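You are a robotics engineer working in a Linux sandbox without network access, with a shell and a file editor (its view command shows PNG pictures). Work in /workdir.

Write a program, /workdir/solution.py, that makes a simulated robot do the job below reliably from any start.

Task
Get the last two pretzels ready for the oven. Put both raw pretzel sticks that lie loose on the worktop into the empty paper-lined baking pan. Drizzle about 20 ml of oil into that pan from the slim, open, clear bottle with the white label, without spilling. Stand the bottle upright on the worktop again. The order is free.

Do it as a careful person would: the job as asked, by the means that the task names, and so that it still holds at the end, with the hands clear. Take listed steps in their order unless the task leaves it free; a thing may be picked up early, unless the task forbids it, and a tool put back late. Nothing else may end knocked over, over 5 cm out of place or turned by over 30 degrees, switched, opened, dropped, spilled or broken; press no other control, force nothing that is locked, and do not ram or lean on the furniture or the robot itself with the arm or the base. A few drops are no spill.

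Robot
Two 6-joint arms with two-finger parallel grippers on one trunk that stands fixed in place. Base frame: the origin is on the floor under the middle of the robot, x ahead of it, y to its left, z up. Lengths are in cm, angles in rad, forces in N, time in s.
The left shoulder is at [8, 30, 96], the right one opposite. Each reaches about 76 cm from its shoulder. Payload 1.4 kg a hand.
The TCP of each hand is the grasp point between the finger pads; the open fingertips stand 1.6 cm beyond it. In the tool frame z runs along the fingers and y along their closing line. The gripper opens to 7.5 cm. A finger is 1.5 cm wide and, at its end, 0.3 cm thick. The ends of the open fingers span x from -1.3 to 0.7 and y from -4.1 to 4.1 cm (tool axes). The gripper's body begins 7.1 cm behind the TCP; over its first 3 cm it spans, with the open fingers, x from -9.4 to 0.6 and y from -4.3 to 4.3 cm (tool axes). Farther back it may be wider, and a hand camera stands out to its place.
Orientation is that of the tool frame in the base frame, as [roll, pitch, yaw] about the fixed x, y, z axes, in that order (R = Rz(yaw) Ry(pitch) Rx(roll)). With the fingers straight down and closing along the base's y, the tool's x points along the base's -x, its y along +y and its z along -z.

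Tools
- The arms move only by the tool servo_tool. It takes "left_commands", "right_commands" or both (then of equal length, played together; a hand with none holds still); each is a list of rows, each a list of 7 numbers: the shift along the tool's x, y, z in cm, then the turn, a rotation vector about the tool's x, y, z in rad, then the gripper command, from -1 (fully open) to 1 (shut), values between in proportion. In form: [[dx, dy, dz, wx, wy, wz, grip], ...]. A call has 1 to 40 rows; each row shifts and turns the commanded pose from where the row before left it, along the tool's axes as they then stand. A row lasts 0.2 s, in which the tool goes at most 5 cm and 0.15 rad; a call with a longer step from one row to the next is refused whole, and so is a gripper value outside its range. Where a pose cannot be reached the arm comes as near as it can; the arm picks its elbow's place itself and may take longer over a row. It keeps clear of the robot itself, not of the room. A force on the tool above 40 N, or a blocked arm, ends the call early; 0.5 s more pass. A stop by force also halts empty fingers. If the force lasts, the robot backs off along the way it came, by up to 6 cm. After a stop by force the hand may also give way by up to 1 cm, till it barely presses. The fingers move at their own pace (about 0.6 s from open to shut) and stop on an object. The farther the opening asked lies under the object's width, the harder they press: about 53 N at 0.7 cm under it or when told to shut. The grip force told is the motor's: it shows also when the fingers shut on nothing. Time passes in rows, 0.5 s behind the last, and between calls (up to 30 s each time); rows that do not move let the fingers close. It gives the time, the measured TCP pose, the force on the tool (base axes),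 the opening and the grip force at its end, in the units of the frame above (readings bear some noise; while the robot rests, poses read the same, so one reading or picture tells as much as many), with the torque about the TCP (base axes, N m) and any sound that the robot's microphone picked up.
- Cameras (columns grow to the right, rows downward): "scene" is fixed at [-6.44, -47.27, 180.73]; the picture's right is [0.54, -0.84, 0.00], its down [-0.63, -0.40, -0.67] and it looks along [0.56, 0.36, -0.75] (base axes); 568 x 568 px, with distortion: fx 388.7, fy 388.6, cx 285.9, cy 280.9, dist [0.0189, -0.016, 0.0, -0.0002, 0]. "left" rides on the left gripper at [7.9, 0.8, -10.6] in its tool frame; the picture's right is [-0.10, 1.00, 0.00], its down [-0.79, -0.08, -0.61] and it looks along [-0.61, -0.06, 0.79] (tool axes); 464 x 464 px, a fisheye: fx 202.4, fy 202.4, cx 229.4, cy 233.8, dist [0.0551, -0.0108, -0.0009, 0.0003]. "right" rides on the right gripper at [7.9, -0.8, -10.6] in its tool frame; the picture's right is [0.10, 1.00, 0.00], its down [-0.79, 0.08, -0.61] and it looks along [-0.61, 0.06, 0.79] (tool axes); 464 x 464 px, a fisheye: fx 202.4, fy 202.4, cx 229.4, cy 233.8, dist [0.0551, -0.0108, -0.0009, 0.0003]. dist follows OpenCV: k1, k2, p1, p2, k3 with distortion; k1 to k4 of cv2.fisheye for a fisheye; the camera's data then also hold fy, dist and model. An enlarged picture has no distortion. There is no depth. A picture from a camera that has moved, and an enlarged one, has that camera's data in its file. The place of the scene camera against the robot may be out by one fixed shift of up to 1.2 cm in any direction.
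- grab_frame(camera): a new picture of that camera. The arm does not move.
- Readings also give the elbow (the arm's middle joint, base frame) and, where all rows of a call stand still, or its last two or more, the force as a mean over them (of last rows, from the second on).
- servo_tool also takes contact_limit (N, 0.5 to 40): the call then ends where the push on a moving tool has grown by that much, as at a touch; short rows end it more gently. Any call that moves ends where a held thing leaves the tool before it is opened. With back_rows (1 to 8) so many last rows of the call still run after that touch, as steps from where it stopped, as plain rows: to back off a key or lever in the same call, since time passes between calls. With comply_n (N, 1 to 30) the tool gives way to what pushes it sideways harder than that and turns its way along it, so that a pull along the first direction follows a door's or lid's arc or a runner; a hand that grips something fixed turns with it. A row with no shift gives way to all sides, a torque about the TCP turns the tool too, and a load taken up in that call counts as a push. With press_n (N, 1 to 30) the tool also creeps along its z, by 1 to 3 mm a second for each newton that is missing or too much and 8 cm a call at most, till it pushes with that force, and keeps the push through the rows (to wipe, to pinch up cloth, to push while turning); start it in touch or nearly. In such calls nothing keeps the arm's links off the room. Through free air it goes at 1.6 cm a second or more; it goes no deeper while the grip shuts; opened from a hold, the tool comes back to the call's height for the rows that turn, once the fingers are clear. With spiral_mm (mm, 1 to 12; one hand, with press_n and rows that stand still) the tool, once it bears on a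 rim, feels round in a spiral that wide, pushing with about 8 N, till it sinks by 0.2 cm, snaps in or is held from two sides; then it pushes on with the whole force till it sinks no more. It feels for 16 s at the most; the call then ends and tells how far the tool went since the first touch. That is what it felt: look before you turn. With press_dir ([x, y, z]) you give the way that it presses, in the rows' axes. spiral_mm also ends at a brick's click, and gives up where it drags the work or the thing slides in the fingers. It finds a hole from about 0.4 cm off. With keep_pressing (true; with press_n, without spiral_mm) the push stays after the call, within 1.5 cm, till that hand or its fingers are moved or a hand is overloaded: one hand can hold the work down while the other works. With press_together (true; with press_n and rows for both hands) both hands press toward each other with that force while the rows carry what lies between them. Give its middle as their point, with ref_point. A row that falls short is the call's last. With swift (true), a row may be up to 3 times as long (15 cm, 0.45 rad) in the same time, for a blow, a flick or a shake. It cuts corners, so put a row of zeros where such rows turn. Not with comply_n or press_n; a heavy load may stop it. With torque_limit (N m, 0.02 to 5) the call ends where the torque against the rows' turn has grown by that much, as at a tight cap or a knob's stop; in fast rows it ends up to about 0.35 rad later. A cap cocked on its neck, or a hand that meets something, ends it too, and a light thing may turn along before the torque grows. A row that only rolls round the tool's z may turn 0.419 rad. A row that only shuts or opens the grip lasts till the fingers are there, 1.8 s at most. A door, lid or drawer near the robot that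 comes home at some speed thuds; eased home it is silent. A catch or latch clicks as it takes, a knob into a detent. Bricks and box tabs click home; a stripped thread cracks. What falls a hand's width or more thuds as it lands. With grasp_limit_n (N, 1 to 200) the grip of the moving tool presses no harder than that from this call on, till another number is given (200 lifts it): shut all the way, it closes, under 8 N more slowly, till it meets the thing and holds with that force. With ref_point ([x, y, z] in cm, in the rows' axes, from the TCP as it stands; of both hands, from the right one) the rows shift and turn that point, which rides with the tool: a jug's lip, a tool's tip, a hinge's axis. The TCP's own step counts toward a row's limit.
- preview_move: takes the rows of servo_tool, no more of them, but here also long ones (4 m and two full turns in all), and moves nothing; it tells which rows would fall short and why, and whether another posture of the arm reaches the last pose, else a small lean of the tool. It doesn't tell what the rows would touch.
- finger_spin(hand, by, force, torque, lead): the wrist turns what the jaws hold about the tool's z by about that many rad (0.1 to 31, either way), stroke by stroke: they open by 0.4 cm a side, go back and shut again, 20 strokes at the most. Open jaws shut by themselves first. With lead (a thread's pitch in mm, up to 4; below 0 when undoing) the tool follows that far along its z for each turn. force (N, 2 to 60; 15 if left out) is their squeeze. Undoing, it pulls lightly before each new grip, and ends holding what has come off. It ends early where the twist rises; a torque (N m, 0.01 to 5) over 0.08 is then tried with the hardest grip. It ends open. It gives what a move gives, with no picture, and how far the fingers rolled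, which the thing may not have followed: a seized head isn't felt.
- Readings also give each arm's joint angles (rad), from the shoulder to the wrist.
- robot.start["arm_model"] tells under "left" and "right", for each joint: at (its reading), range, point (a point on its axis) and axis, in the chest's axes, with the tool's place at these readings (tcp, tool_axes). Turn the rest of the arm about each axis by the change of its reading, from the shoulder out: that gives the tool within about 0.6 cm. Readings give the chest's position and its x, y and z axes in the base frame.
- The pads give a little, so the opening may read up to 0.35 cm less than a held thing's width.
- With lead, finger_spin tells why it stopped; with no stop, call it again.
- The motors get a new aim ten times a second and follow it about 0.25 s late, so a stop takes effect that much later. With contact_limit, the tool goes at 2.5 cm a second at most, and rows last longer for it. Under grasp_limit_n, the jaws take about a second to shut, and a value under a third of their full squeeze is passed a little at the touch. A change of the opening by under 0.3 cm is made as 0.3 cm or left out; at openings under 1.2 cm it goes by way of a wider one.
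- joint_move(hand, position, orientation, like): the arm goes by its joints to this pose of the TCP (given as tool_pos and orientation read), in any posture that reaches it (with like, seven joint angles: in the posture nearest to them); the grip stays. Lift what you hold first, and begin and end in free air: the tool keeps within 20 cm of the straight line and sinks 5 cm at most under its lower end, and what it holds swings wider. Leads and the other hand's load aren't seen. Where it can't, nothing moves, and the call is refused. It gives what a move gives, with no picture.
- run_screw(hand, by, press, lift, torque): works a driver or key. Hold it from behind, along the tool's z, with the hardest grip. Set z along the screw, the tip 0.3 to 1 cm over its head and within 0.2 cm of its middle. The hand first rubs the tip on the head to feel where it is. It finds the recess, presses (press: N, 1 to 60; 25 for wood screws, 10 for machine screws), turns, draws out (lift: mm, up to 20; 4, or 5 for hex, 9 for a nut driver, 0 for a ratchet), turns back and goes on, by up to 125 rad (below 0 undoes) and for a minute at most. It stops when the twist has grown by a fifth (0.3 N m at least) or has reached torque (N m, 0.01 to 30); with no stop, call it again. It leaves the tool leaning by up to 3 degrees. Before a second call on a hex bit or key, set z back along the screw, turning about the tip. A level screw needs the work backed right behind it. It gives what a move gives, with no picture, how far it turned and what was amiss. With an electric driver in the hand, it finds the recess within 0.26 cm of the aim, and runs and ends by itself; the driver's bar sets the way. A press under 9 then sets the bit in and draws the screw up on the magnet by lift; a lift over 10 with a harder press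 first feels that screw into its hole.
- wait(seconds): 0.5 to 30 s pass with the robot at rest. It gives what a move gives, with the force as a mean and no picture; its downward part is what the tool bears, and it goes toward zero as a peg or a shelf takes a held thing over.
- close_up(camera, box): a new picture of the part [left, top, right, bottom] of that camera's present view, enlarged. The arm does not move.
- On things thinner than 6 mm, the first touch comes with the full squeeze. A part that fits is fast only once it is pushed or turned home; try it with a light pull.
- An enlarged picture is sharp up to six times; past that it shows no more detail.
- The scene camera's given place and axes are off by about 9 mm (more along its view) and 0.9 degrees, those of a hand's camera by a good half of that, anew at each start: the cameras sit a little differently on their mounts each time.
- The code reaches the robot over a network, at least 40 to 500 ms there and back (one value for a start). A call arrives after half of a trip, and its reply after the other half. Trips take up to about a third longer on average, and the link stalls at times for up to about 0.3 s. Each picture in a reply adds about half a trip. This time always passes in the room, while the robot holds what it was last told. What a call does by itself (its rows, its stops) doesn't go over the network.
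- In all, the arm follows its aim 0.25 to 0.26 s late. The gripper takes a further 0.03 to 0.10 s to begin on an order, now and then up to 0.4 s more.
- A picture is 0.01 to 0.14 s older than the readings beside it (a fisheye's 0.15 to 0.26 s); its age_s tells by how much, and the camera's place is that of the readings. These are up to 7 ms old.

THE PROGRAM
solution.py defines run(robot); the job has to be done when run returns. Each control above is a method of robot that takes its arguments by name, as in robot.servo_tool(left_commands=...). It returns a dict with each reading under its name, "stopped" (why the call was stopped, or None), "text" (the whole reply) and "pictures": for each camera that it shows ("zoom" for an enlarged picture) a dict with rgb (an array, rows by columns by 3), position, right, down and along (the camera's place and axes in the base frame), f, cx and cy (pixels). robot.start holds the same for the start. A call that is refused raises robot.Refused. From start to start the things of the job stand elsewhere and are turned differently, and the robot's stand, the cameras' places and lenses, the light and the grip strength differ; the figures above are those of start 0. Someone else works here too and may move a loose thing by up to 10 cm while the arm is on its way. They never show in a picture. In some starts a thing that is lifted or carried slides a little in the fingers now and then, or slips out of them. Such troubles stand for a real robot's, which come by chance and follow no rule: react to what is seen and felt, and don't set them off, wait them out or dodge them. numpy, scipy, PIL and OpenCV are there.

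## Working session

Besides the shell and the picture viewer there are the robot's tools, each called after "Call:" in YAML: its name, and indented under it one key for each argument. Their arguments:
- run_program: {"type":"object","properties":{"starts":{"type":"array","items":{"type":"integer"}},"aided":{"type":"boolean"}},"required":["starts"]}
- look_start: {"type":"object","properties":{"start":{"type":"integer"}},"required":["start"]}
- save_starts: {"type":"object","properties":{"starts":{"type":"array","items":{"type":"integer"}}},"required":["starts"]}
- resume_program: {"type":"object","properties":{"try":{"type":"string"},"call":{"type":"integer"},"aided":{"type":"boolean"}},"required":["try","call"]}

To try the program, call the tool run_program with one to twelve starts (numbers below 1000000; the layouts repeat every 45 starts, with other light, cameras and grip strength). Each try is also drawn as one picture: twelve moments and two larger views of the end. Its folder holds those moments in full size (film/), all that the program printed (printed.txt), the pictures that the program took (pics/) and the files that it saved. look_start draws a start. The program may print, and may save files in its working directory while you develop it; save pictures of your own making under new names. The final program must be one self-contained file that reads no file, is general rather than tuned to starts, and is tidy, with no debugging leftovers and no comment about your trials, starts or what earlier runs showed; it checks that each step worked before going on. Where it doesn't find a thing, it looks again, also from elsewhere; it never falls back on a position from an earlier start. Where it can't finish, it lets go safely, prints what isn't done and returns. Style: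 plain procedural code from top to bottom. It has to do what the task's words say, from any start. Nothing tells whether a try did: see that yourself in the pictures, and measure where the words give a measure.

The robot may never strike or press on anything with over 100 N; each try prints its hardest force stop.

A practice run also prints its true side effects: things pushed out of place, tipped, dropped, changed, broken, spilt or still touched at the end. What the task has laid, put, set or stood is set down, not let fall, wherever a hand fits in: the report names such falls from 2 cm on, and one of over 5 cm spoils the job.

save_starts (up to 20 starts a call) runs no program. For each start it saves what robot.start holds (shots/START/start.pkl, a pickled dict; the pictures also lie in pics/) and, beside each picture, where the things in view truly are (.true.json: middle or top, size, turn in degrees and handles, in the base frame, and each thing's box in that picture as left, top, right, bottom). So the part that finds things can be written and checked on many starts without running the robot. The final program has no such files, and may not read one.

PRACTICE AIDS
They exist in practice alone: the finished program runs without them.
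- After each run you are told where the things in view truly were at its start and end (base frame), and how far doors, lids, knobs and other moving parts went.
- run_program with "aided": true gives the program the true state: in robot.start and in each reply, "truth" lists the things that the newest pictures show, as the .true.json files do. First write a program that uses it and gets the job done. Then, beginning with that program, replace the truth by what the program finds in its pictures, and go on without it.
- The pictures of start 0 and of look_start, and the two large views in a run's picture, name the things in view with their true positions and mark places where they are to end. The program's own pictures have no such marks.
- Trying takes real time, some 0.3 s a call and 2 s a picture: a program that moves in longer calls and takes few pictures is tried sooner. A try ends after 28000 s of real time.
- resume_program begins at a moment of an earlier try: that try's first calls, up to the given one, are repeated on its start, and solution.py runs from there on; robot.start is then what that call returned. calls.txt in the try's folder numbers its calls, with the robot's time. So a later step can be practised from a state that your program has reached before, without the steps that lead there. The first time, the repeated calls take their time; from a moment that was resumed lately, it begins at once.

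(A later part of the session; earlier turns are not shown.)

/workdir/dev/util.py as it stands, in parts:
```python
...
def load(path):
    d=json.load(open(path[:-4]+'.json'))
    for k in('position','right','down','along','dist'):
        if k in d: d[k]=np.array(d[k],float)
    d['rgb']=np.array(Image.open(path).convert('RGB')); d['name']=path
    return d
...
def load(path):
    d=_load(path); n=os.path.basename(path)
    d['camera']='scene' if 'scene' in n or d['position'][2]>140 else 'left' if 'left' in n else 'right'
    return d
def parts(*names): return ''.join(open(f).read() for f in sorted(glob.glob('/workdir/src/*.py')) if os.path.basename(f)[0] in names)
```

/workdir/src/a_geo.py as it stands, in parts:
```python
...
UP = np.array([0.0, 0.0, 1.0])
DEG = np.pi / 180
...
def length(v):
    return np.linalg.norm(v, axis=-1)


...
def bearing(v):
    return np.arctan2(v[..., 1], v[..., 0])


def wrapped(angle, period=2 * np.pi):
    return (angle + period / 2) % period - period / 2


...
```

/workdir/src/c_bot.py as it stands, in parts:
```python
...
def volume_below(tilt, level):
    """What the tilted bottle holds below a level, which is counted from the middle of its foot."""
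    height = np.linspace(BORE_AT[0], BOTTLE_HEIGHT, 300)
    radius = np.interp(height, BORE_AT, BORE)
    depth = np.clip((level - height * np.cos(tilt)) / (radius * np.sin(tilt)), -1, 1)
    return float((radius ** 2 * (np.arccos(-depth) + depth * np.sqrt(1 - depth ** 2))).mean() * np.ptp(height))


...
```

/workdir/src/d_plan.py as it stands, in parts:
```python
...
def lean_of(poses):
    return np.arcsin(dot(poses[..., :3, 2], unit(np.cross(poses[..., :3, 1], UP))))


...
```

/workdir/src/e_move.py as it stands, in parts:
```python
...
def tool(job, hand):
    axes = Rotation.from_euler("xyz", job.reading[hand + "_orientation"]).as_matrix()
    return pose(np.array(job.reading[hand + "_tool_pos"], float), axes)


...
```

Call:
run_program:
  starts: [0,1,3,5,9,19]
  aided: true

```text
start 0: the program ran to its end; ended at 394 s after 214 calls; force stops 0; side effects: none; picture: runs/010_start0/film.png
truly, at the start (base frame, cm): pretzel stick middle [49.2, 5.9, 92.8]; baking pan middle [58.0, -24.7, 92.7], turned 0.0 degrees; pretzel stick middle [58.7, 3.7, 92.9]; oil bottle middle [56.6, -57.0, 102.1], turned 109.0 degrees; worktop top [74.0, -74.0, 91.8], turned -90.0 degrees; parchment sheet middle [57.4, -24.1, 92.7], its own corners [[44.1, -44.4, 94.0], [70.9, -44.1, 93.9], [70.8, -4.0, 94.0], [44.0, -4.0, 94.6]], 99% lying open; gap cover strip middle [65.1, 20.2, 91.2], turned -90.0 degrees; cutlery drawer middle [62.5, -52.2, 77.0], slid to 0.0 (shut 0.0, open 40.0); utensil drawer middle [62.4, -4.4, 77.0], slid to 0.0 (shut 0.0, open 40.0); oven door middle [39.9, 59.6, 57.2], turned to -0.0 degrees (shut 0.0, open 88.0); oil bottle cap middle [57.0, -65.0, 92.5], turned -90.0 degrees
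truly, at the end (base frame, cm): pretzel stick middle [52.5, 2.2, 92.9]; baking pan middle [58.0, -24.7, 92.7], turned 0.0 degrees; pretzel stick middle [60.5, 4.0, 92.8]; oil bottle middle [57.2, -57.2, 102.1], turned 109.0 degrees; worktop top [74.0, -74.0, 91.8], turned -90.0 degrees; parchment sheet middle [57.2, -24.1, 92.8], its own corners [[44.5, -44.8, 94.0], [71.2, -43.8, 93.8], [70.0, -3.4, 93.8], [45.4, -4.4, 95.2]], 98% lying open
truly, parts that move: cutlery drawer slides from 0 (shut) to 400 (open) mm: 0 at the start, 0 to 0 on the way, 0 at the end; utensil drawer slides from 0 (shut) to 400 (open) mm: 0 at the start, 0 to 0 on the way, 0 at the end; oven door turns from 0 (shut) to 88 (open) degrees: -0 at the start, -0 to -0 on the way, -0 at the end; baking soda box flap turns from 0 (shut) to 170 (open) degrees: 84 at the start, 84 to 84 on the way, 84 at the end; right front burner knob turns from 0 (shut) to 290 (open) degrees: 0 at the start, 0 to 0 on the way, 0 at the end; corn starch box flap turns from 0 (shut) to 170 (open) degrees: 100 at the start, 100 to 100 on the way, 100 at the end
Sticks in the pan: 0. Oil poured: 27.3 ml. Bottle stands: True.
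real 1336 s

start 1: the program ran to its end; ended at 481 s after 259 calls; force stops 0; side effects: none; picture: runs/010_start1/film.png
truly, at the start (base frame, cm): pretzel stick middle [39.2, 25.9, 92.8]; baking pan middle [46.6, -2.9, 92.7], turned -88.0 degrees; pretzel stick middle [48.7, 23.7, 92.9]; oil bottle middle [45.6, -21.8, 102.1], turned 89.0 degrees; worktop top [64.0, -54.0, 91.8], turned -90.0 degrees; oil bottle cap middle [47.0, -45.0, 92.5], turned -90.0 degrees; gap cover strip middle [55.1, 40.2, 91.2], turned -90.0 degrees; utensil drawer middle [52.4, 15.6, 77.0], slid to 0.0 (shut 0.0, open 40.0); parchment sheet middle [47.2, -2.3, 92.7], its own corners [[26.4, 10.3, 93.9], [27.7, -16.4, 94.0], [67.7, -15.1, 94.0], [66.9, 11.7, 94.6]], 100% lying open; pastry brush middle [60.0, -47.0, 92.4], turned -86.0 degrees; cutlery drawer middle [52.5, -32.2, 77.0], slid to 0.0 (shut 0.0, open 40.0)
truly, at the end (base frame, cm): pretzel stick middle [37.4, -9.5, 93.3]; baking pan middle [45.5, -8.4, 92.7], turned -89.0 degrees; pretzel stick middle [53.4, -6.7, 93.4]; oil bottle middle [46.6, -25.2, 102.1], turned 99.0 degrees; worktop top [64.0, -54.0, 91.8], turned -90.0 degrees; oil bottle cap middle [47.0, -45.0, 92.5], turned -90.0 degrees; gap cover strip middle [55.1, 40.2, 91.2], turned -90.0 degrees; parchment sheet middle [44.9, -8.0, 92.7], its own corners [[24.3, 4.7, 94.8], [25.4, -22.1, 94.3], [65.5, -20.7, 94.1], [64.6, 6.1, 94.1]], 99% lying open
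truly, parts that move: utensil drawer slides from 0 (shut) to 400 (open) mm: 0 at the start, 0 to 0 on the way, 0 at the end; cutlery drawer slides from 0 (shut) to 400 (open) mm: 0 at the start, 0 to 0 on the way, 0 at the end; baking soda box flap turns from 0 (shut) to 170 (open) degrees: 84 at the start, 84 to 84 on the way, 84 at the end; corn starch box flap turns from 0 (shut) to 170 (open) degrees: 100 at the start, 100 to 100 on the way, 100 at the end
Sticks in the pan: 2. Oil poured: 0.0 ml. Bottle stands: True.
real 1213 s

start 3: the program ran to its end; ended at 190 s after 111 calls; force stops 0; side effects: none; picture: runs/010_start3/film.png
truly, at the start (base frame, cm): pretzel stick middle [44.2, 10.9, 92.8]; baking pan middle [56.0, -18.0, 92.7], turned -90.0 degrees; pretzel stick middle [53.7, 8.7, 92.9]; oil bottle middle [57.0, -41.0, 102.1], turned -51.0 degrees; gap cover strip middle [60.1, 25.2, 91.2], turned -90.0 degrees; oil bottle cap middle [52.0, -60.0, 92.5], turned -90.0 degrees; cutlery drawer middle [57.5, -47.2, 77.0], slid to 0.0 (shut 0.0, open 40.0); parchment sheet middle [56.6, -17.4, 92.7], its own corners [[36.3, -4.1, 94.0], [36.5, -30.8, 93.9], [76.7, -30.9, 94.0], [76.7, -4.1, 94.6]], 99% lying open
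truly, at the end (base frame, cm): pretzel stick middle [61.7, -23.1, 93.5]; baking pan middle [56.0, -18.0, 92.7], turned -90.0 degrees; pretzel stick middle [62.8, -21.6, 94.2]; oil bottle middle [57.0, -41.0, 102.1], turned -51.0 degrees; worktop top [69.0, -69.0, 91.8], turned -90.0 degrees; parchment sheet middle [61.0, -31.6, 95.2], its own corners [[46.8, -17.7, 100.2], [41.7, -42.4, 93.5], [76.6, -45.4, 92.9], [77.1, -21.8, 103.0]], 61% lying open; hood light switch middle [53.6, 44.1, 151.4], turned to 10.0 degrees (shut -10.0, open 10.0); gap cover strip middle [60.1, 25.2, 91.2], turned -90.0 degrees
truly, parts that move: cutlery drawer slides from 0 (shut) to 400 (open) mm: 0 at the start, 0 to 0 on the way, 0 at the end; hood light switch turns from -10 (shut) to 10 (open) degrees: 10 at the start, 10 to 10 on the way, 10 at the end; hood fan switch turns from -10 (shut) to 10 (open) degrees: -10 at the start, -10 to -10 on the way, -10 at the end; utensil drawer slides from 0 (shut) to 400 (open) mm: 0 at the start, 0 to 0 on the way, 0 at the end; corn starch box flap turns from 0 (shut) to 170 (open) degrees: 100 at the start, 100 to 100 on the way, 100 at the end; baking soda box flap turns from 0 (shut) to 170 (open) degrees: 84 at the start, 84 to 84 on the way, 84 at the end; right front burner knob turns from 0 (shut) to 290 (open) degrees: 0 at the start, 0 to 0 on the way, 0 at the end
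Sticks in the pan: 1. Oil poured: 0.0 ml. Bottle stands: True.
real 518 s

start 5: the program ran to its end; ended at 479 s after 264 calls; force stops 0; side effects: none; picture: runs/010_start5/film.png
truly, at the start (base frame, cm): pretzel stick middle [49.2, 5.9, 92.8]; baking pan middle [61.0, -23.0, 92.7], turned -90.0 degrees; pretzel stick middle [58.7, 3.7, 92.9]; oil bottle middle [51.9, -55.0, 102.1], turned 135.0 degrees; worktop top [74.0, -74.0, 91.8], turned -90.0 degrees; parchment sheet middle [61.6, -22.4, 92.7], its own corners [[41.3, -9.1, 94.0], [41.5, -35.8, 93.9], [81.7, -35.9, 94.0], [81.7, -9.1, 94.6]], 99% lying open; gap cover strip middle [65.1, 20.2, 91.2], turned -90.0 degrees; cutlery drawer middle [62.5, -52.2, 77.0], slid to 0.0 (shut 0.0, open 40.0); utensil drawer middle [62.4, -4.4, 77.0], slid to 0.0 (shut 0.0, open 40.0); oven door middle [39.9, 59.6, 57.2], turned to -0.0 degrees (shut 0.0, open 88.0); oil bottle cap middle [57.0, -65.0, 92.5], turned -90.0 degrees
truly, at the end (base frame, cm): pretzel stick middle [57.5, -20.8, 93.4]; baking pan middle [61.0, -23.0, 92.7], turned -90.0 degrees; pretzel stick middle [62.2, 4.5, 92.8]; oil bottle middle [52.9, -55.5, 102.1], turned 136.0 degrees; worktop top [74.0, -74.0, 91.8], turned -90.0 degrees; parchment sheet middle [62.3, -22.1, 92.7], its own corners [[42.1, -8.9, 94.2], [42.2, -35.6, 93.4], [82.2, -35.4, 94.5], [82.4, -8.6, 94.8]], 100% lying open
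truly, parts that move: cutlery drawer slides from 0 (shut) to 400 (open) mm: 0 at the start, 0 to 0 on the way, 0 at the end; utensil drawer slides from 0 (shut) to 400 (open) mm: 0 at the start, 0 to 0 on the way, 0 at the end; oven door turns from 0 (shut) to 88 (open) degrees: -0 at the start, -0 to -0 on the way, -0 at the end; corn starch box flap turns from 0 (shut) to 170 (open) degrees: 100 at the start, 100 to 100 on the way, 100 at the end; baking soda box flap turns from 0 (shut) to 170 (open) degrees: 84 at the start, 84 to 84 on the way, 84 at the end; hood light switch turns from -10 (shut) to 10 (open) degrees: 10 at the start, 10 to 10 on the way, 10 at the end; right front burner knob turns from 0 (shut) to 290 (open) degrees: 0 at the start, 0 to 0 on the way, 0 at the end
Sticks in the pan: 1. Oil poured: 23.1 ml. Bottle stands: True.
real 1565 s

start 9: the program ran to its end; ended at 263 s after 155 calls; force stops 0; side effects: none; picture: runs/010_start9/film.png
truly, at the start (base frame, cm): pretzel stick middle [44.2, 20.9, 92.8]; baking pan middle [54.2, -6.7, 92.7], turned 85.0 degrees; pretzel stick middle [53.7, 18.7, 92.9]; oil bottle middle [57.1, -38.3, 102.1], turned -68.0 degrees; worktop top [69.0, -59.0, 91.8], turned -90.0 degrees; oil bottle cap middle [52.0, -50.0, 92.5], turned -90.0 degrees; cutlery drawer middle [57.5, -37.2, 77.0], slid to 0.0 (shut 0.0, open 40.0); gap cover strip middle [60.1, 35.2, 91.2], turned -90.0 degrees; utensil drawer middle [57.4, 10.6, 77.0], slid to 0.0 (shut 0.0, open 40.0); parchment sheet middle [53.6, -7.2, 92.7], its own corners [[72.7, -22.2, 94.1], [74.7, 4.4, 93.9], [34.8, 7.9, 94.0], [32.3, -18.7, 94.6]], 99% lying open; pastry brush middle [65.0, -52.0, 92.4], turned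 -86.0 degrees; ramekin middle [71.0, -35.0, 94.1], turned -90.0 degrees
truly, at the end (base frame, cm): pretzel stick middle [44.6, -5.0, 93.3]; baking pan middle [54.2, -6.7, 92.7], turned 85.0 degrees; pretzel stick middle [55.0, -6.7, 93.4]; oil bottle middle [58.5, -38.6, 102.1], turned -69.0 degrees; worktop top [69.0, -59.0, 91.8], turned -90.0 degrees; oil bottle cap middle [52.0, -50.0, 92.5], turned -90.0 degrees; parchment sheet middle [52.9, -9.0, 93.0], its own corners [[72.8, -22.9, 94.3], [73.6, 3.7, 92.2], [33.8, 5.0, 94.9], [32.5, -21.7, 95.9]], 97% lying open; gap cover strip middle [60.1, 35.2, 91.2], turned -90.0 degrees
truly, parts that move: cutlery drawer slides from 0 (shut) to 400 (open) mm: 0 at the start, 0 to 0 on the way, 0 at the end; utensil drawer slides from 0 (shut) to 400 (open) mm: 0 at the start, 0 to 0 on the way, 0 at the end; corn starch box flap turns from 0 (shut) to 170 (open) degrees: 100 at the start, 100 to 100 on the way, 100 at the end; right front burner knob turns from 0 (shut) to 290 (open) degrees: 0 at the start, 0 to 0 on the way, 0 at the end; baking soda box flap turns from 0 (shut) to 170 (open) degrees: 84 at the start, 84 to 84 on the way, 84 at the end
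Sticks in the pan: 2. Oil poured: 38.0 ml. Bottle stands: True.
real 1191 s

start 19: the program ran to its end; ended at 143 s after 87 calls; force stops 0; side effects: none; picture: runs/010_start19/film.png
truly, at the start (base frame, cm): pretzel stick middle [30.6, 46.0, 92.8]; baking pan middle [58.8, 29.7, 92.7], turned -56.0 degrees; pretzel stick middle [38.9, 51.2, 92.9]; oil bottle middle [72.1, 0.4, 102.1], turned -33.0 degrees; worktop top [104.7, 7.1, 91.8], turned -45.0 degrees; gap cover strip middle [31.7, 67.4, 91.2], turned -45.0 degrees; utensil drawer middle [47.2, 48.1, 77.0], slid to 0.0 (shut 0.0, open 40.0); parchment sheet middle [59.0, 30.5, 92.7], its own corners [[34.7, 30.2, 93.9], [49.9, 8.2, 94.0], [83.1, 30.5, 94.0], [68.4, 52.8, 94.5]], 100% lying open
truly, at the end (base frame, cm): pretzel stick middle [48.4, 28.0, 93.3]; baking pan middle [56.2, 31.2, 92.7], turned -64.0 degrees; pretzel stick middle [60.5, 34.6, 93.6]; oil bottle middle [72.1, 0.2, 102.1], turned -33.0 degrees; worktop top [104.7, 7.1, 91.8], turned -45.0 degrees; parchment sheet middle [56.5, 30.1, 93.1], its own corners [[32.8, 29.9, 95.8], [48.5, 10.8, 93.0], [80.5, 30.4, 94.5], [65.4, 52.4, 94.8]], 96% lying open
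truly, parts that move: utensil drawer slides from 0 (shut) to 400 (open) mm: 0 at the start, 0 to 0 on the way, 0 at the end; hood light switch turns from -10 (shut) to 10 (open) degrees: 10 at the start, 10 to 10 on the way, 10 at the end; right front burner knob turns from 0 (shut) to 290 (open) degrees: 0 at the start, 0 to 0 on the way, 0 at the end; corn starch box flap turns from 0 (shut) to 170 (open) degrees: 100 at the start, 100 to 100 on the way, 100 at the end; cutlery drawer slides from 0 (shut) to 400 (open) mm: 0 at the start, 0 to 0 on the way, 0 at the end; baking soda box flap turns from 0 (shut) to 170 (open) degrees: 84 at the start, 84 to 84 on the way, 84 at the end
Sticks in the pan: 2. Oil poured: 0.0 ml. Bottle stands: False.
real 454 s
```

```bash
cd /workdir && cat > dev/lg.py <<'EOF'
import sys; sys.path.insert(0,'/workdir/dev')
from util import *
exec(parts('a','b','c','d','e','f','g','h'))
np.set_printoptions(precision=1,suppress=True,linewidth=200)
def log(run):
    L=pickle.load(open(glob.glob(f'/workdir/runs/{run}/log.pkl')[0],'rb'))
    files=sorted(f for f in glob.glob(f'/workdir/runs/{run}/pics/*.png') if not os.path.basename(f).startswith('000'))
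    i=0; reading=L[0]['r']; truth=[]; pic=None; n=0
    for e in L:
        if e['f']=='order':
            n+=1; r=e['r']
            if 'left_tool_pos' in r: reading=r
            if r.get('pictures'): pic=files[i] if i<len(files) else None; i+=1; truth=r.get('truth',[])
        e.update(reading=reading,truth=truth,file=pic,n=n,t=reading['time_s'])
    return L
def pic_of(e):
    p=dict(e['r'] if e['f']=='look' else e['a'][0]); p['rgb']=load(e['file'])['rgb']; p['name']=e['file']; return p
def tr(e,name): return [t for t in e['truth'] if t['name']==name]
def tool_of(e,hand): return tool(SimpleNamespace(reading=e['reading']),hand)
def stick_angle(t):
    k=np.array(t['corners'])[:,:2]; return bearing(np.linalg.svd(k-k.mean(0))[2][0])
def num(e): return os.path.basename(e['file'])[:-4] if e['file'] else ''
EOF
cat > dev/tl.py <<'EOF'
from lg import *
run=sys.argv[1]; what=sys.argv[2] if len(sys.argv)>2 else 'psb'; lo,hi=(map(float,sys.argv[3:5]) if len(sys.argv)>4 else (0,1e9))
for e in log(run):
    f,r,a=e['f'],e['r'],e['a']; o=None; by=e['by'][-1] if e['by'] else ''
    if not lo<=e['t']<=hi: continue
    if f=='find_pan' and 'p' in what:
        t=tr(e,'parchment sheet'); b=tr(e,'baking pan')
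        o='pan %s %s q%.2f'%(by,num(e),r[1])+(' err %s %.0f'%(r[0][:2,3]-t[0]['centre'][:2],wrapped(bearing(r[0][:3,0])-(b[0]['yaw']+90)*DEG,np.pi)/DEG) if t and b else ' at %s'%r[0][:2,3])
    if f=='find_sticks' and 's' in what:
        o='sticks %s %s'%('/'.join(e['by'][-2:]),num(e)); T=tr(e,'pretzel stick')
        for s in r[:3]:
            t=min(T,key=lambda t:length(s.middle-t['centre'])) if T else None
            o+=' (%s odd%.1f)'%('e%s %.0f'%(s.middle[:2]-t['centre'][:2],wrapped(s.angle-stick_angle(t),np.pi)/DEG) if t and length(s.middle-t['centre'])<9 else 'X%s'%s.middle[:2],s.odd)
    if f=='holds_stick' and 's' in what:
        h=a[1]; T=tool_of(e,h); t=min(tr(e,'pretzel stick'),key=lambda t:length(T[:3,3]-t['centre']),default=None)
        o='holds %s %s open %.2f F %.1f tcp %s'%(num(e),r,e['reading'][h+'_opening'],e['reading'][h+'_gripper_force'],T[:3,3])+(' stick %s low %.1f'%(np.array(t['centre'])-T[:3,3],min(c[2] for c in t['corners'])) if t else '')
    if f=='pick_stick' and 's' in what: o='pick %s %s touched %.2f lean %.0f cant %.0f'%(a[1],r,getattr(a[0],'touched',9),lean_of(a[2])/DEG,np.arcsin(a[2][2,1])/DEG)
    if f=='lay_stick' and 's' in what: o='lay %s at %s lean %.0f cant %.0f'%(r,a[3][:2,3],lean_of(a[3])/DEG,np.arcsin(a[3][2,1])/DEG)
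    if f in('line_up','plan_sticks','plan_transfer','plan_side_grasp','take_bottle') and r is None: o=f+' None'
    if f=='sight_bottle' and 'b' in what:
        t=tr(e,'oil bottle'); o='sight %s %s '%(by,num(e))
        if r: o+='%s lean %s'%('err %s'%(r[0]+8*r[1]-t[0]['centre']+2.3*UP) if t else r[0],r[1][:2]/DEG)
        o+=' q %s'%np.round(Q[-2:],2).tolist()
    if f in('fit_bottle','find_bottle'):
        Q=globals().get('Q',[])+[r[2]] if by!='find_bottle' else globals().get('Q',[])
    if f=='mount_error' and 'm' in what: o='mount %s %.2f'%(np.round(r[0],2).tolist(),r[1])
    if f=='oil_level' and 'o' in what:
        t=tr(e,'oil bottle'); tilt=np.arccos(a[2][2]); o='oil %s tilt %.1f (%s) level %.2f q%.2f V %.1f'%(num(e),tilt/DEG,t[0]['tilt'] if t else '',r[0],r[1],volume_below(tilt,r[0]))
    if f=='tilt_bottle' and 'o' in what: o='tilt %.1f -> %.1f %s'%(a[2]/DEG,a[1].tilt/DEG,r)
    if f=='order':
        if r.get('stopped'): o='STOP %s %s'%(e['by'][-3:],r['stopped'][:110])
        for k in r:
            if 'reach' in k or 'sound' in k or 'hear' in k or 'microphone' in k: o=(o or '')+' NOTE %s %s %s'%(e['by'][-3:-1],k[:30],str(r[k])[:100])
    if o: print('%3d %5.1f'%(e['n'],e['t']),o)
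EOF
python3 dev/tl.py 010_start0 psm 0 110
```

```text
  5   5.3 mount [0.03, 0.22, 0.67] 0.77
  5   5.3 mount [0.12, 0.06, -0.27] 0.84
  5   5.3 pan survey 006_scene q0.85 err [ 1.3 -0.6] -1
  5   5.3 pan survey 006_scene q0.76 err [3.1 0.8] -1
  5   5.3 pan survey 006_scene q0.58 err [-0.6 -0.5] -0
  5   5.3 sticks run/survey 006_scene (e[ 3.1 -0.4] -3 odd2.5) (e[3.6 0.5] -2 odd5.3)
  5   5.3 sticks run/survey 006_scene (X[ 81.1 -74.4] odd2.9) (e[ 4.5 -1.8] 4 odd3.5) (e[ 6.  -2.4] 10 odd5.4)
  5   5.3 sticks run/survey 006_scene (e[-0.4  0.8] -2 odd0.8) (e[-0.3  2.3] 3 odd3.8)
  9  24.4 sticks line_up/spot_stick 013_right (e[0.7 2.1] -2 odd0.6) (e[1.5 4.1] -1 odd1.5)
 11  25.5 sticks line_up/spot_stick 015_right (e[0.4 2.3] -2 odd1.5) (e[1.1 5.1] -1 odd4.8)
 16  35.6 STOP ['move_stick', 'pick_stick', 'follow'] stopped in row 4 (right hand): the held thing left the tool; the commanded pose is now the measured one
 16  35.6 pick right False touched 0.82 lean 36 cant -15
 22  44.9 pan survey 029_scene q0.67 err [ 2.2 -2.9] 0
 22  44.9 pan survey 029_scene q0.63 err [ 4.6 -5.4] 2
 22  44.9 pan survey 029_scene q0.63 err [-1.4 -0.6] -0
 22  44.9 sticks run/survey 029_scene (e[ 1.2 -2.3] 0 odd5.6) (e[ 1.8 -7.3] -33 odd9.2)
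 22  44.9 sticks run/survey 029_scene (e[-4.3  0.3] 14 odd3.2) (e[ 5.9 -3. ] 12 odd5.5) (X[ 66.1 -70.2] odd6.4)
 22  44.9 sticks run/survey 029_scene (e[ 0. -0.] -3 odd0.5) (e[-0.3  0.3] -0 odd1.2)
 26  61.0 sticks line_up/spot_stick 035_right (e[0.7 1.7] -3 odd0.5) (e[1.1 2.7] -0 odd0.6)
 28  62.7 sticks line_up/spot_stick 037_right (e[0.7 1.8] -3 odd1.1) (e[1.2 4.9] -1 odd4.3)
 30  63.9 sticks line_up/spot_stick 039_right (e[0.6 1.7] -3 odd1.2) (e[1.1 4.7] 1 odd3.6)
 35  73.3 pick right True touched 0.85 lean 36 cant -15
 36  73.3 holds 047_right True open 1.85 F 3.3 tcp [49.8  7.2 94.5] stick [-0.1 -1.2 -1.7] low 92.1
 38  77.7 STOP ['lay_stick', 'travel', 'follow'] stopped in row 7 (right hand): the held thing left the tool; the commanded pose is now the measured one
 39  77.7 holds 050_right False open 1.82 F 0.7 tcp [ 52.5   2.3 101.3] stick [-0.1 -0.7 -3.6] low 95.8
 39  77.7 lay False at [ 58.9 -28.6] lean 34 cant 1
 43  82.4 pan survey 055_scene q0.53 err [3.2 0.9] -1
 43  82.4 pan survey 055_scene q0.71 err [3.4 1. ] -2
 43  82.4 pan survey 055_scene q0.76 err [-0.8 -0.6] 0
 43  82.4 sticks run/survey 055_scene
 43  82.4 sticks run/survey 055_scene (X[ 61.8 -59.7] odd7.6)
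 43  82.4 sticks run/survey 055_scene (e[-0.4  0.1] -0 odd1.6)
 48  95.9 sticks line_up/spot_stick 062_right (e[0.9 3.2] -1 odd0.6) (e[1.4 2.4] 1 odd0.7)
 50  97.2 sticks line_up/spot_stick 064_right (e[1.1 2.8] 2 odd0.7) (e[0.5 4.2] 2 odd1.3)
 55 106.4 STOP ['move_stick', 'pick_stick', 'follow'] stopped in row 4 (right hand): the held thing left the tool; the commanded pose is now the measured one
 55 106.4 pick right False touched 1.72 lean 36 cant -27
```

View /workdir/runs/010_start0/film.png

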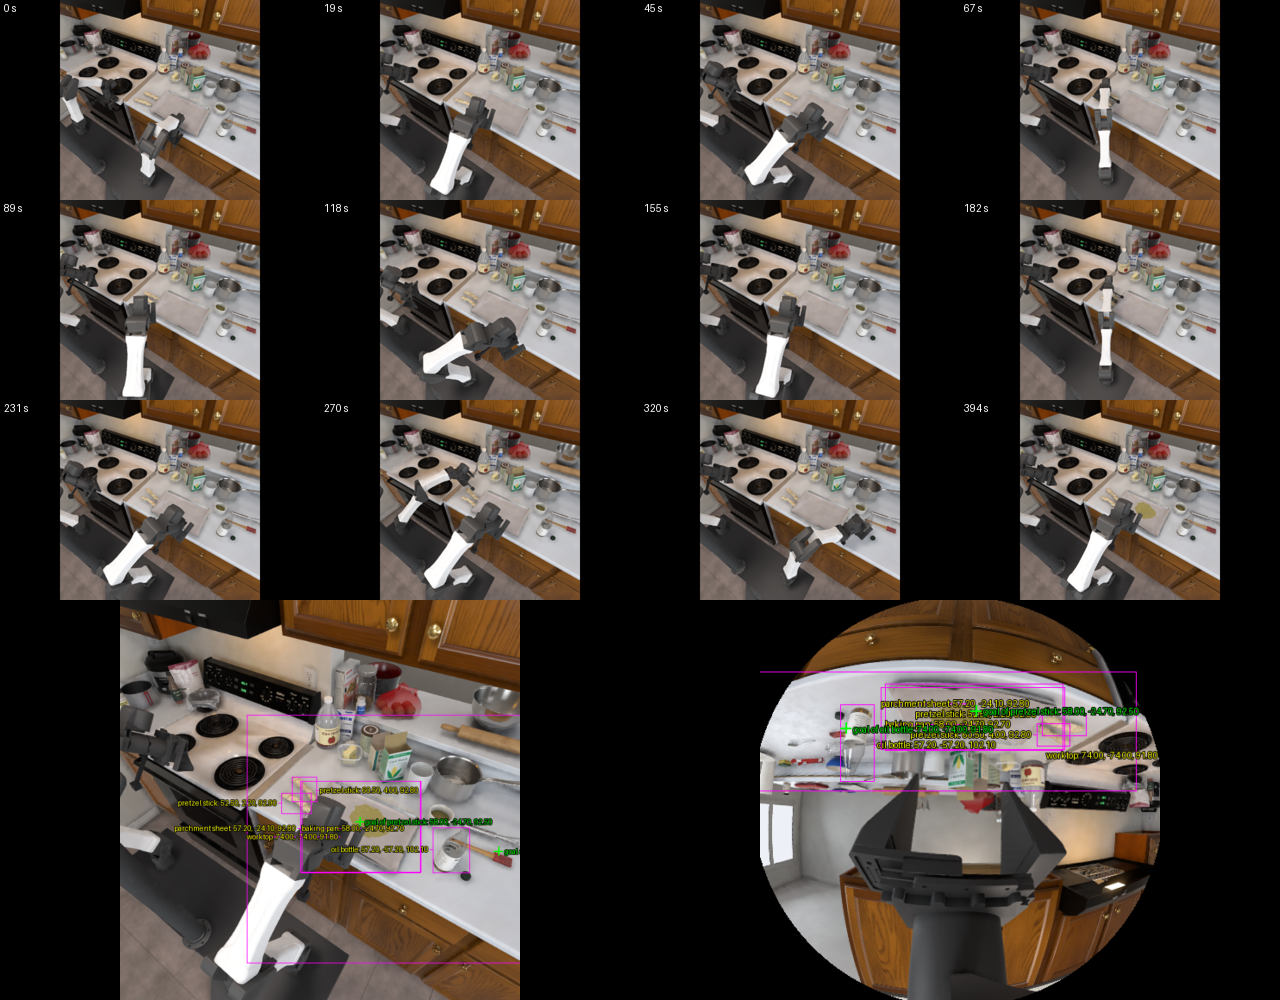

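```bash
cd /workdir && python3 - <<'EOF'
s=open('dev/lg.py').read()
s=s.replace("        e.update(reading=reading,truth=truth,file=pic,n=n,t=reading['time_s'])\n","""        e.update(reading=reading,truth=truth,file=pic,n=n,t=reading['time_s'])
        key=lambda p:(p['camera'],tuple(np.round(p['position'],3)),p['f'],p['cx'])
        if e['f']=='look': known[key(e['r'])]=(pic,truth)
        for x in e['a']:
            if isinstance(x,dict) and 'camera' in x: e['file'],e['truth']=known[key(x)]; e['pic']=x
""").replace("pic=None; n=0","pic=None; n=0; known={}").replace("else e['a'][0])","else e['pic'])")
open('dev/lg.py','w').write(s)
EOF
for r in 0 1 3 5 9 19; do echo == $r; python3 dev/tl.py 010_start$r s | grep -v ' sticks ' | cut -c1-170 | sed 's/; the commanded.*//; s/stopped in //'; done
```

```text
== 0
 16  35.6 STOP ['move_stick', 'pick_stick', 'follow'] row 4 (right hand): the held thing left the tool
 16  35.6 pick right False touched 0.82 lean 36 cant -15
 35  73.3 pick right True touched 0.85 lean 36 cant -15
 36  73.3 holds 047_right True open 1.85 F 3.3 tcp [49.8  7.2 94.5] stick [-0.1 -1.2 -1.7] low 92.1
 38  77.7 STOP ['lay_stick', 'travel', 'follow'] row 7 (right hand): the held thing left the tool
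 39  77.7 holds 050_right False open 1.82 F 0.7 tcp [ 52.5   2.3 101.3] stick [-0.1 -0.7 -3.6] low 95.8
 39  77.7 lay False at [ 58.9 -28.6] lean 34 cant 1
 55 106.4 STOP ['move_stick', 'pick_stick', 'follow'] row 4 (right hand): the held thing left the tool
 55 106.4 pick right False touched 1.72 lean 36 cant -27
 75 149.2 line_up None
 93 181.8 STOP ['move_stick', 'pick_stick', 'follow'] row 4 (right hand): the held thing left the tool
 93 181.8 pick right False touched 1.88 lean 36 cant -30
116 221.4 STOP ['move_stick', 'pick_stick', 'follow'] row 2 (right hand): the held thing left the tool
116 221.4 pick right False touched 1.79 lean 36 cant -36
128 249.9 line_up None
149 292.8 pick left True touched 1.24 lean 36 cant 30
150 292.8 holds 180_left True open 1.77 F 2.3 tcp [60.6  3.6 94.9] stick [ 0.2  0.7 -2.1] low 92.0
153 297.9 holds 183_left False open 1.74 F 0.0 tcp [ 51.8 -16.8 104.4] stick [  0.7  19.  -11.5] low 92.4
153 297.9 lay False at [ 51.9 -16.9] lean 41 cant 29
== 1
 17  39.9 pick left True touched 0.53 lean -6 cant 0
 18  39.9 holds 023_left True open 2.12 F 4.7 tcp [49.6 24.  94.1] stick [-0.8 -0.4 -1.3] low 92.0
 19  42.4 STOP ['move_stick', 'glide', 'follow'] row 4 (left hand): the held thing left the tool
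 21  45.8 holds 027_left False open 1.68 F 0.1 tcp [ 47.4  -3.7 104.1] stick [  1.8  27.3 -11.3] low 92.0
 21  45.8 lay False at [47.3 -3.8] lean -6 cant -13
 37  80.8 pick left True touched 0.52 lean 12 cant 0
 38  80.8 holds 049_left True open 2.15 F 2.9 tcp [39.6 26.  94. ] stick [-0.4 -0.1 -1.2] low 92.1
 39  83.2 STOP ['move_stick', 'glide', 'follow'] row 5 (left hand): the held thing left the tool
 41  87.0 holds 053_left True open 1.77 F 0.9 tcp [ 37.9  -5.6 103.8] stick [ 0.6  1.4 -4. ] low 96.6
 45  92.8 lay True at [37.9 -5.7] lean 11 cant 9
 61 125.6 pick left True touched 0.96 lean -6 cant 0
 62 125.6 holds 078_left True open 1.85 F 3.8 tcp [51.  23.6 94.5] stick [-1.5 -0.2 -1.7] low 92.5
 63 127.3 STOP ['move_stick', 'glide', 'follow'] row 4 (left hand): the held thing left the tool
 65 130.5 holds 082_left False open 1.77 F 0.1 tcp [ 49.7  -3.4 104. ] stick [-11.2  -0.7 -10.7] low 92.8
 65 130.5 lay False at [49.4 -3.3] lean -6 cant -13
 83 169.4 STOP ['move_stick', 'pick_stick', 'follow'] row 4 (left hand): the held thing left the tool
 83 169.4 pick left False touched 0.55 lean -6 cant 0
103 208.4  NOTE ['pick_stick', 'glide'] left hand out of reach, approa row 5 (row 5: joint 4 at its end (1 is at the shoulder); short by 0.6 cm and 0.035 rad)
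104 209.3  NOTE ['pick_stick', 'glide'] left hand out of reach, approa row 1 (row 1: joint 4 at its end (1 is at the shoulder); short by 0.4 cm and 0.035 rad)
107 215.4 STOP ['move_stick', 'pick_stick', 'follow'] row 4 (left hand): the held thing left the tool
107 215.4 pick left False touched 0.56 lean -6 cant 0
126 248.8 STOP ['move_stick', 'pick_stick', 'follow'] row 2 (left hand): the held thing left the tool
126 248.8 pick left False touched 0.44 lean 6 cant 3
146 283.6 pick left True touched 0.49 lean 6 cant 3
147 283.6 holds 174_left True open 1.82 F 2.7 tcp [52.3 22.8 94.1] stick [-1.6  0.5 -1.3] low 92.4
148 285.3 STOP ['move_stick', 'glide', 'follow'] row 3 (left hand): the held thing left the tool
150 289.3 holds 178_left False open 1.77 F 0.1 tcp [ 31.1  -4.8 103.2] stick [ 6.2 -4.7 -9.9] low 92.7
150 289.3 lay False at [30.8 -4.9] lean 3 cant 2
166 320.1 pick right True touched 0.94 lean 24 cant -3
167 320.1 holds 196_right True open 1.88 F 3.0 tcp [42.2  4.5 95. ] stick [-0.9  0.6 -1.2] low 92.1
168 322.1 STOP ['move_stick', 'glide', 'follow'] row 1 (right hand): the held thing left the tool
169 329.9  NOTE ['lay_stick', 'travel'] right hand out of reach, appro row 33 (row 33: joint 4 at its end (1 is at the shoulder); short by 0.4 cm and 0.0 rad)
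170 330.8  NOTE ['lay_stick', 'travel'] right hand out of reach, appro row 1 (row 1: joint 4 at its end (1 is at the shoulder); short by 2.0 cm and 0.017 rad)
171 331.8  NOTE ['lay_stick', 'travel'] right hand out of reach, appro row 1 (row 1: joint 4 at its end (1 is at the shoulder); short by 1.8 cm and 0.035 rad)
172 331.8 holds 202_right True open 1.82 F 0.8 tcp [ 49.7  -7.9 105.5] stick [ 0.1  0.8 -2.2] low 100.8
175 337.4  NOTE ['lay_stick', 'glide'] right hand out of reach, appro row 3 (row 3: the arm can't take that pose from this posture; short by 1.6 cm and 0.0 rad)
176 337.4 lay True at [52.8 -6.5] lean 22 cant -9
== 3
 18  36.4 pick right True touched 0.78 lean 42 cant -6
 19  36.4 holds 025_right True open 2.02 F 3.8 tcp [43.4 13.5 94.3] stick [ 0.8 -2.5 -1.5] low 92.1
 20  38.3 STOP ['move_stick', 'glide', 'follow'] row 2 (right hand): the held thing left the tool
 22  43.1 holds 029_right True open 1.66 F 1.8 tcp [ 59.8 -14.4 102.6] stick [-1.1  0.3 -4.1] low 93.8
 26  48.1 lay True at [ 60.1 -14.6] lean 39 cant 2
 43  78.5 STOP ['move_stick', 'pick_stick', 'follow'] row 4 (right hand): the held thing left the tool
 43  78.5 pick right False touched 1.18 lean 48 cant -24
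 64 115.9 pick right True touched 1.16 lean 48 cant -21
 65 115.9 holds 082_right True open 1.82 F 2.2 tcp [54.2 11.6 94.7] stick [ 0.5 -2.8 -1.7] low 92.4
 67 120.7 STOP ['lay_stick', 'travel', 'follow'] row 12 (right hand): the held thing left the tool
 68 120.7 holds 085_right True open 1.82 F 0.4 tcp [ 60.7  -4.9 102.6] stick [ 0.7  1.8 -5.5] low 92.8
 72 128.5 lay False at [ 62.1 -29.4] lean 39 cant 4
 78 133.9 plan_sticks None
== 5
 16  35.2 pick right True touched 0.56 lean 42 cant -9
 17  35.2 holds 021_right True open 1.94 F 4.1 tcp [49.7  6.9 94.1] stick [-0.3 -0.9 -1.3] low 92.1
 18  37.5 STOP ['move_stick', 'glide', 'follow'] row 5 (right hand): the held thing left the tool
 20  43.0 holds 026_right False open 1.92 F 0.0 tcp [ 57.4 -31.4 103. ] stick [  1.3  35.1 -10.1] low 92.0
 20  43.0 lay False at [ 57.1 -31.7] lean 39 cant -2
 37  77.4 pick right True touched 2.09 lean 36 cant -27
 38  77.4 holds 048_right True open 1.86 F 0.1 tcp [60.3  5.2 95.7] stick [-0.8 -1.2 -2.9] low 92.4
 41  84.4 holds 052_right False open 1.87 F 0.1 tcp [ 56.8 -32.1 103.6] stick [  2.6  36.1 -10.8] low 92.5
 41  84.4 lay False at [ 56.7 -32.4] lean 34 cant -2
 56 116.9 STOP ['move_stick', 'pick_stick', 'follow'] row 3 (right hand): the held thing left the tool
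 56 116.9 pick right False touched 0.75 lean 42 cant -15
 75 162.6 pick right True touched 0.74 lean 42 cant -15
 76 162.6 holds 095_right True open 1.76 F 2.0 tcp [51.3  7.6 94.3] stick [-0.8 -0.8 -1.5] low 92.4
 79 169.7 holds 099_right True open 1.74 F 0.9 tcp [ 56.6 -20.5 103.3] stick [ 0.1  0.2 -3.5] low 97.3
 83 174.9 lay True at [ 56.8 -20.8] lean 39 cant -4
100 210.4 pick right True touched 1.84 lean 36 cant -30
101 210.4 holds 124_right True open 1.78 F 0.0 tcp [60.1  5.6 95.4] stick [-0.1 -1.4 -2.6] low 92.5
104 217.4 holds 127_right False open 1.78 F 0.1 tcp [ 60.6 -32.3 102.9] stick [-3.1 11.5 -9.5] low 92.6
104 217.4 lay False at [ 60.8 -32.3] lean 34 cant -3
118 239.9  NOTE ['pick_stick', 'glide'] right hand out of reach, appro row 1 (row 1: the arm is stretched; short by 1.0 cm and 0.035 rad)
121 246.1 pick right True touched 1.71 lean 36 cant -30
122 246.1 holds 147_right True open 1.74 F 0.1 tcp [60.6  6.2 95.3] stick [ 0.4 -1.7 -2.5] low 92.6
125 253.1 holds 151_right False open 1.74 F 0.1 tcp [ 56.8 -31.1 103.6] stick [  0.7  10.3 -10.2] low 92.6
125 253.1 lay False at [ 56.5 -31.3] lean 34 cant -1
146 285.6 STOP ['move_stick', 'pick_stick', 'follow'] row 4 (right hand): the held thing left the tool
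146 285.6 pick right False touched 1.19 lean 48 cant -27
165 320.8 STOP ['move_stick', 'pick_stick', 'follow'] row 3 (right hand): the held thing left the tool
165 320.8 pick right False touched 1.48 lean 42 cant -30
== 9
 16  32.2 pick left True touched -0.00 lean -6 cant 0
 17  32.2 holds 021_left True open 2.05 F 3.5 tcp [44.2 20.8 93.4] stick [-0.1  0.1 -0.6] low 92.1
 18  34.2 STOP ['move_stick', 'glide', 'follow'] row 4 (left hand): the held thing left the tool
 20  37.2 holds 025_left True open 1.67 F 2.3 tcp [ 44.1  -4.  103.5] stick [ 0.5 -0.3 -2. ] low 99.2
 24  42.5 lay True at [44.2 -4.5] lean -3 cant -8
 39  73.1 STOP ['move_stick', 'pick_stick', 'follow'] row 4 (left hand): the held thing left the tool
 39  73.1 pick left False touched 0.06 lean -6 cant -6
 56 105.3 pick left True touched 0.08 lean -6 cant -6
 57 105.3 holds 071_left True open 1.86 F 4.3 tcp [53.9 18.7 93.6] stick [-0.2 -0.1 -0.6] low 91.9
 58 107.8 STOP ['move_stick', 'glide', 'follow'] row 5 (left hand): the held thing left the tool
 60 110.7 holds 075_left True open 1.78 F 1.1 tcp [ 52.   -4.8 104. ] stick [ 0.1 -0.6 -2.1] low 99.0
 64 115.9 lay True at [52.1 -5.2] lean -8 cant -23
== 19
 18  35.0 pick left True touched 0.07 lean 0 cant 0
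 19  35.0 holds 023_left True open 1.97 F 5.4 tcp [29.9 46.  93.4] stick [ 0.6 -0.1 -0.6] low 92.0
 20  37.9 STOP ['move_stick', 'glide', 'follow'] row 6 (left hand): the held thing left the tool
 22  41.0 holds 027_left True open 1.65 F 1.1 tcp [ 49.8  26.4 103.3] stick [ 0.5 -0.8 -2.3] low 97.8
 26  46.1 lay True at [50.1 26.2] lean 2 cant 4
 42  77.6 pick left True touched -0.17 lean -6 cant 0
 43  77.6 holds 053_left True open 2.08 F 4.8 tcp [38.7 51.  93.2] stick [ 0.2  0.3 -0.3] low 92.0
 44  79.7 STOP ['move_stick', 'glide', 'follow'] row 5 (left hand): the held thing left the tool
 46  82.9 holds 057_left True open 1.81 F 1.1 tcp [ 57.8  31.  103.8] stick [ 0.2  0.2 -2.2] low 98.3
 50  88.0 lay False at [58.3 31. ] lean -5 cant -13
 74 125.0  NOTE ['take_bottle', 'glide'] left hand out of reach, approa row 1 (row 1: the arm is stretched; short by 1.4 cm and 0.017 rad)
 78 129.2  NOTE ['use_bottle', 'carry_bottle'] left hand out of reach, approa row 1 (row 1: the arm is stretched; short by 0.8 cm and 0.0 rad)
 79 130.0  NOTE ['stand_bottle', 'carry_bottle'] left hand out of reach, approa row 1 (row 1: the arm is stretched; short by 1.8 cm and 0.017 rad)
 81 131.2  NOTE ['stand_bottle', 'carry_bottle'] left hand out of reach, approa row 1 (row 1: the arm is stretched; short by 0.6 cm and 0.017 rad)
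 82 133.0  NOTE ['stand_bottle', 'touch_down'] left hand out of reach, approa row 6 (row 6: joint 3 at its end (1 is at the shoulder); short by 0.0 cm and 0.0 rad)
```

```bash
cd /workdir && for r in 0 1 3 5 9 19; do echo == $r; python3 dev/tl.py 010_start$r b | grep -v 'STOP\|NOTE\|line_up' | cut -c1-130 | tail -n 11; done; grep -h "^shut\|^lifted\|^over" runs/008_start*/printed.txt | awk '{print $1,$2,$(NF-1),$NF}' | paste - - - 
```

```text
== 0
 80 154.3 sight survey 097_right  q [0.42, 0.32]
 81 154.3 sight survey 098_left  q [0.31, 0.34]
100 189.6 sight survey 121_right err [ 0.1 -1.   2.5] lean [-1.2  1.1] q [0.71, 0.79]
123 231.0 sight survey 147_right err [ 0.5 -2.2  2.1] lean [0.1 2. ] q [0.65, 0.59]
133 254.5 sight survey 158_right  q [0.36, 0.36]
134 254.5 sight survey 159_left err [ 4.7 -1.9  1.1] lean [-0.5 -2.8] q [0.72, 0.7]
158 302.8 sight survey 186_right err [ 0.9 -2.4  2. ] lean [1.1 1. ] q [0.66, 0.59]
162 313.6 sight take_bottle 192_right err [-0.4 -0.8  1.8] lean [0.5 2. ] q [0.64, 0.58]
166 317.4 sight take_bottle 196_right err [-0.8  0.1  1.7] lean [-0.9  2.3] q [0.65, 0.65]
170 320.9 sight take_bottle 201_right err [-0.8  0.1  1.7] lean [-2.2  2.6] q [0.57, 0.61]
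213 387.5 sight stand_bottle 247_right err [-0.4 -0.5  2. ] lean [0.1 1.5] q [0.61, 0.63]
== 1
156 293.2 sight survey 181_left  q [0.34, 0.23]
185 349.8 sight survey 212_right  q [0.58, 0.36]
186 349.8 sight survey 213_left err [ 1.8 -1.2  4.2] lean [-5.   0.6] q [0.48, 0.6]
190 361.2 sight take_bottle 219_right err [ 0.2 -0.2 -1.4] lean [ 1.6 -0.4] q [0.58, 0.59]
194 366.3 sight take_bottle 223_right err [-0.  -0.2 -1.1] lean [ 1.5 -0.4] q [0.49, 0.59]
198 371.0 sight take_bottle 228_right err [ 0.1 -0.1 -0.9] lean [ 1.5 -0.7] q [0.54, 0.57]
247 449.5 sight stand_bottle 280_right err [ 0.3 -0.1 -1.5] lean [ 2.3 -0.3] q [0.62, 0.56]
252 456.7 sight survey 283_right  q [0.53, 0.26]
253 456.7 sight survey 284_left  q [0.53, 0.38]
258 470.6 sight survey 289_right  q [0.63, 0.35]
258 470.6 sight survey 290_left  q [0.35, 0.25]
== 3
  6   7.5 sight survey 004_right err [ 0.4  0.4 -0.7] lean [ 1.3 -4.9] q [0.55, 0.58]
 31  52.5 sight survey 036_right err [-1.4  0.7  0.3] lean [-2.3 -3.4] q [0.54, 0.61]
 50  87.9 sight survey 060_right err [ 2.  -0.5  0.5] lean [ 1.2 -4.1] q [0.52, 0.51]
 77 133.9 sight survey 093_right  q [0.41, 0.33]
 78 133.9 sight survey 094_left  q [0.41, 0.23]
 78 133.9 plan_sticks None
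== 5
176 341.1 sight take_bottle 205_right err [-0.6 -0.6  1.5] lean [-1.2  2.1] q [0.6, 0.6]
180 345.8 sight take_bottle 209_right err [-0.3 -0.1  1.2] lean [-0.   1.5] q [0.59, 0.59]
184 350.1 sight take_bottle 214_right err [-0.5  0.1  1.2] lean [-1.5  2.1] q [0.54, 0.56]
197 366.1 sight stand_bottle 227_right err [-0.3 -0.3  1.5] lean [-1.3  1.7] q [0.62, 0.62]
202 372.0 sight survey 231_right  q [0.37, 0.28]
203 372.0 sight survey 232_left  q [0.31, 0.25]
208 383.5 sight survey 237_right err [-1.9 -1.2  2. ] lean [-2.2  3.9] q [0.56, 0.56]
212 395.3 sight take_bottle 243_right err [-0.2 -0.5  1.4] lean [0.3 1.1] q [0.62, 0.58]
216 400.5 sight take_bottle 247_right err [-0.7  0.1  1.3] lean [-1.7  2.5] q [0.59, 0.62]
220 404.6 sight take_bottle 252_right err [-0.6  0.1  1.3] lean [-1.9  2.1] q [0.54, 0.6]
263 473.9 sight stand_bottle 297_right err [-0.3 -0.4  1.4] lean [-0.   0.6] q [0.61, 0.58]
== 9
 46  83.2 sight survey 055_right err [-1.5  0.2 -0.3] lean [-1.3  1.3] q [0.55, 0.62]
 69 122.2 sight survey 083_right err [-1.5  0.3 -0.3] lean [-1.5  1.3] q [0.55, 0.62]
 73 133.6 sight take_bottle 090_right err [ 0.3  0.2 -0.7] lean [2.4 0.7] q [0.66, 0.63]
 77 139.0 sight take_bottle 095_right err [ 0.6 -0.  -0.6] lean [3.6 0.9] q [0.63, 0.56]
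 81 143.4 sight take_bottle 099_right err [ 0.4 -0.1 -0.4] lean [2.5 1.8] q [0.59, 0.54]
 94 159.4 sight stand_bottle 114_right err [ 0.3  0.1 -0.6] lean [1.9 1.6] q [0.64, 0.66]
 99 165.8 sight survey 118_right err [0.5 0.4 0.1] lean [2.7 1.6] q [0.6, 0.5]
103 175.8 sight take_bottle 125_right err [ 0.3 -0.1 -0.6] lean [2.4 0.8] q [0.66, 0.62]
107 180.7 sight take_bottle 129_right err [ 0.6  0.  -0.6] lean [3.9 1.2] q [0.6, 0.57]
111 184.5 sight take_bottle 133_right err [ 0.3  0.1 -0.4] lean [1.7 1.8] q [0.54, 0.57]
154 257.4 sight stand_bottle 182_right err [ 0.2  0.1 -0.6] lean [2.  1.3] q [0.59, 0.58]
== 19
  6   8.1 sight survey 004_right err [-2.6 -1.2 -3.4] lean [-0.4  1.6] q [0.52, 0.61]
 31  49.9 sight survey 035_right err [-1.5 -0.6 -3.9] lean [1.1 2.5] q [0.51, 0.6]
 32  49.9 sight survey 036_left err [-0.2  1.7 -3.7] lean [ 3.1 -1. ] q [0.67, 0.64]
 55  96.2 sight survey 065_right err [-3.7 -1.  -4.1] lean [-0.  -0.3] q [0.53, 0.74]
 60 101.5 sight survey 070_right err [-3.7 -1.  -4.1] lean [-0.3 -0.4] q [0.53, 0.74]
 64 111.9 sight take_bottle 078_left err [ 0.3  0.9 -1.5] lean [ 1.1 -0.1] q [0.7, 0.69]
 68 116.5 sight take_bottle 083_left err [ 0.2  0.7 -1.1] lean [ 1.4 -0.1] q [0.63, 0.66]
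 72 120.6 sight take_bottle 088_left err [ 0.7  0.3 -1.1] lean [ 3.8 -0.1] q [0.61, 0.6]
 86 136.2 sight stand_bottle 104_left  q [0.39, 0.27]
shut 36.3 1.59 3.3	lifted 38.6 0.86 6.1	over 47.8 0.81 3.3
shut 23.0 2.15 2.9	lifted 25.6 1.77 3.2	over 35.6 1.43 2.7
shut 62.6 1.95 2.9	lifted 65.1 1.57 2.6	over 74.8 0.93 6.8
shut 22.3 1.89 3.7	lifted 24.4 1.53 3.5	over 33.8 0.8 7.1
shut 58.5 1.67 3.2	lifted 60.6 1.31 2.6	over 69.8 0.85 3.3
shut 22.9 1.81 4.3	lifted 25.3 1.46 4.6	over 32.6 0.78 8.0
shut 58.4 1.49 3.9	lifted 60.6 1.11 4.1	over 67.1 0.22 24.7
```

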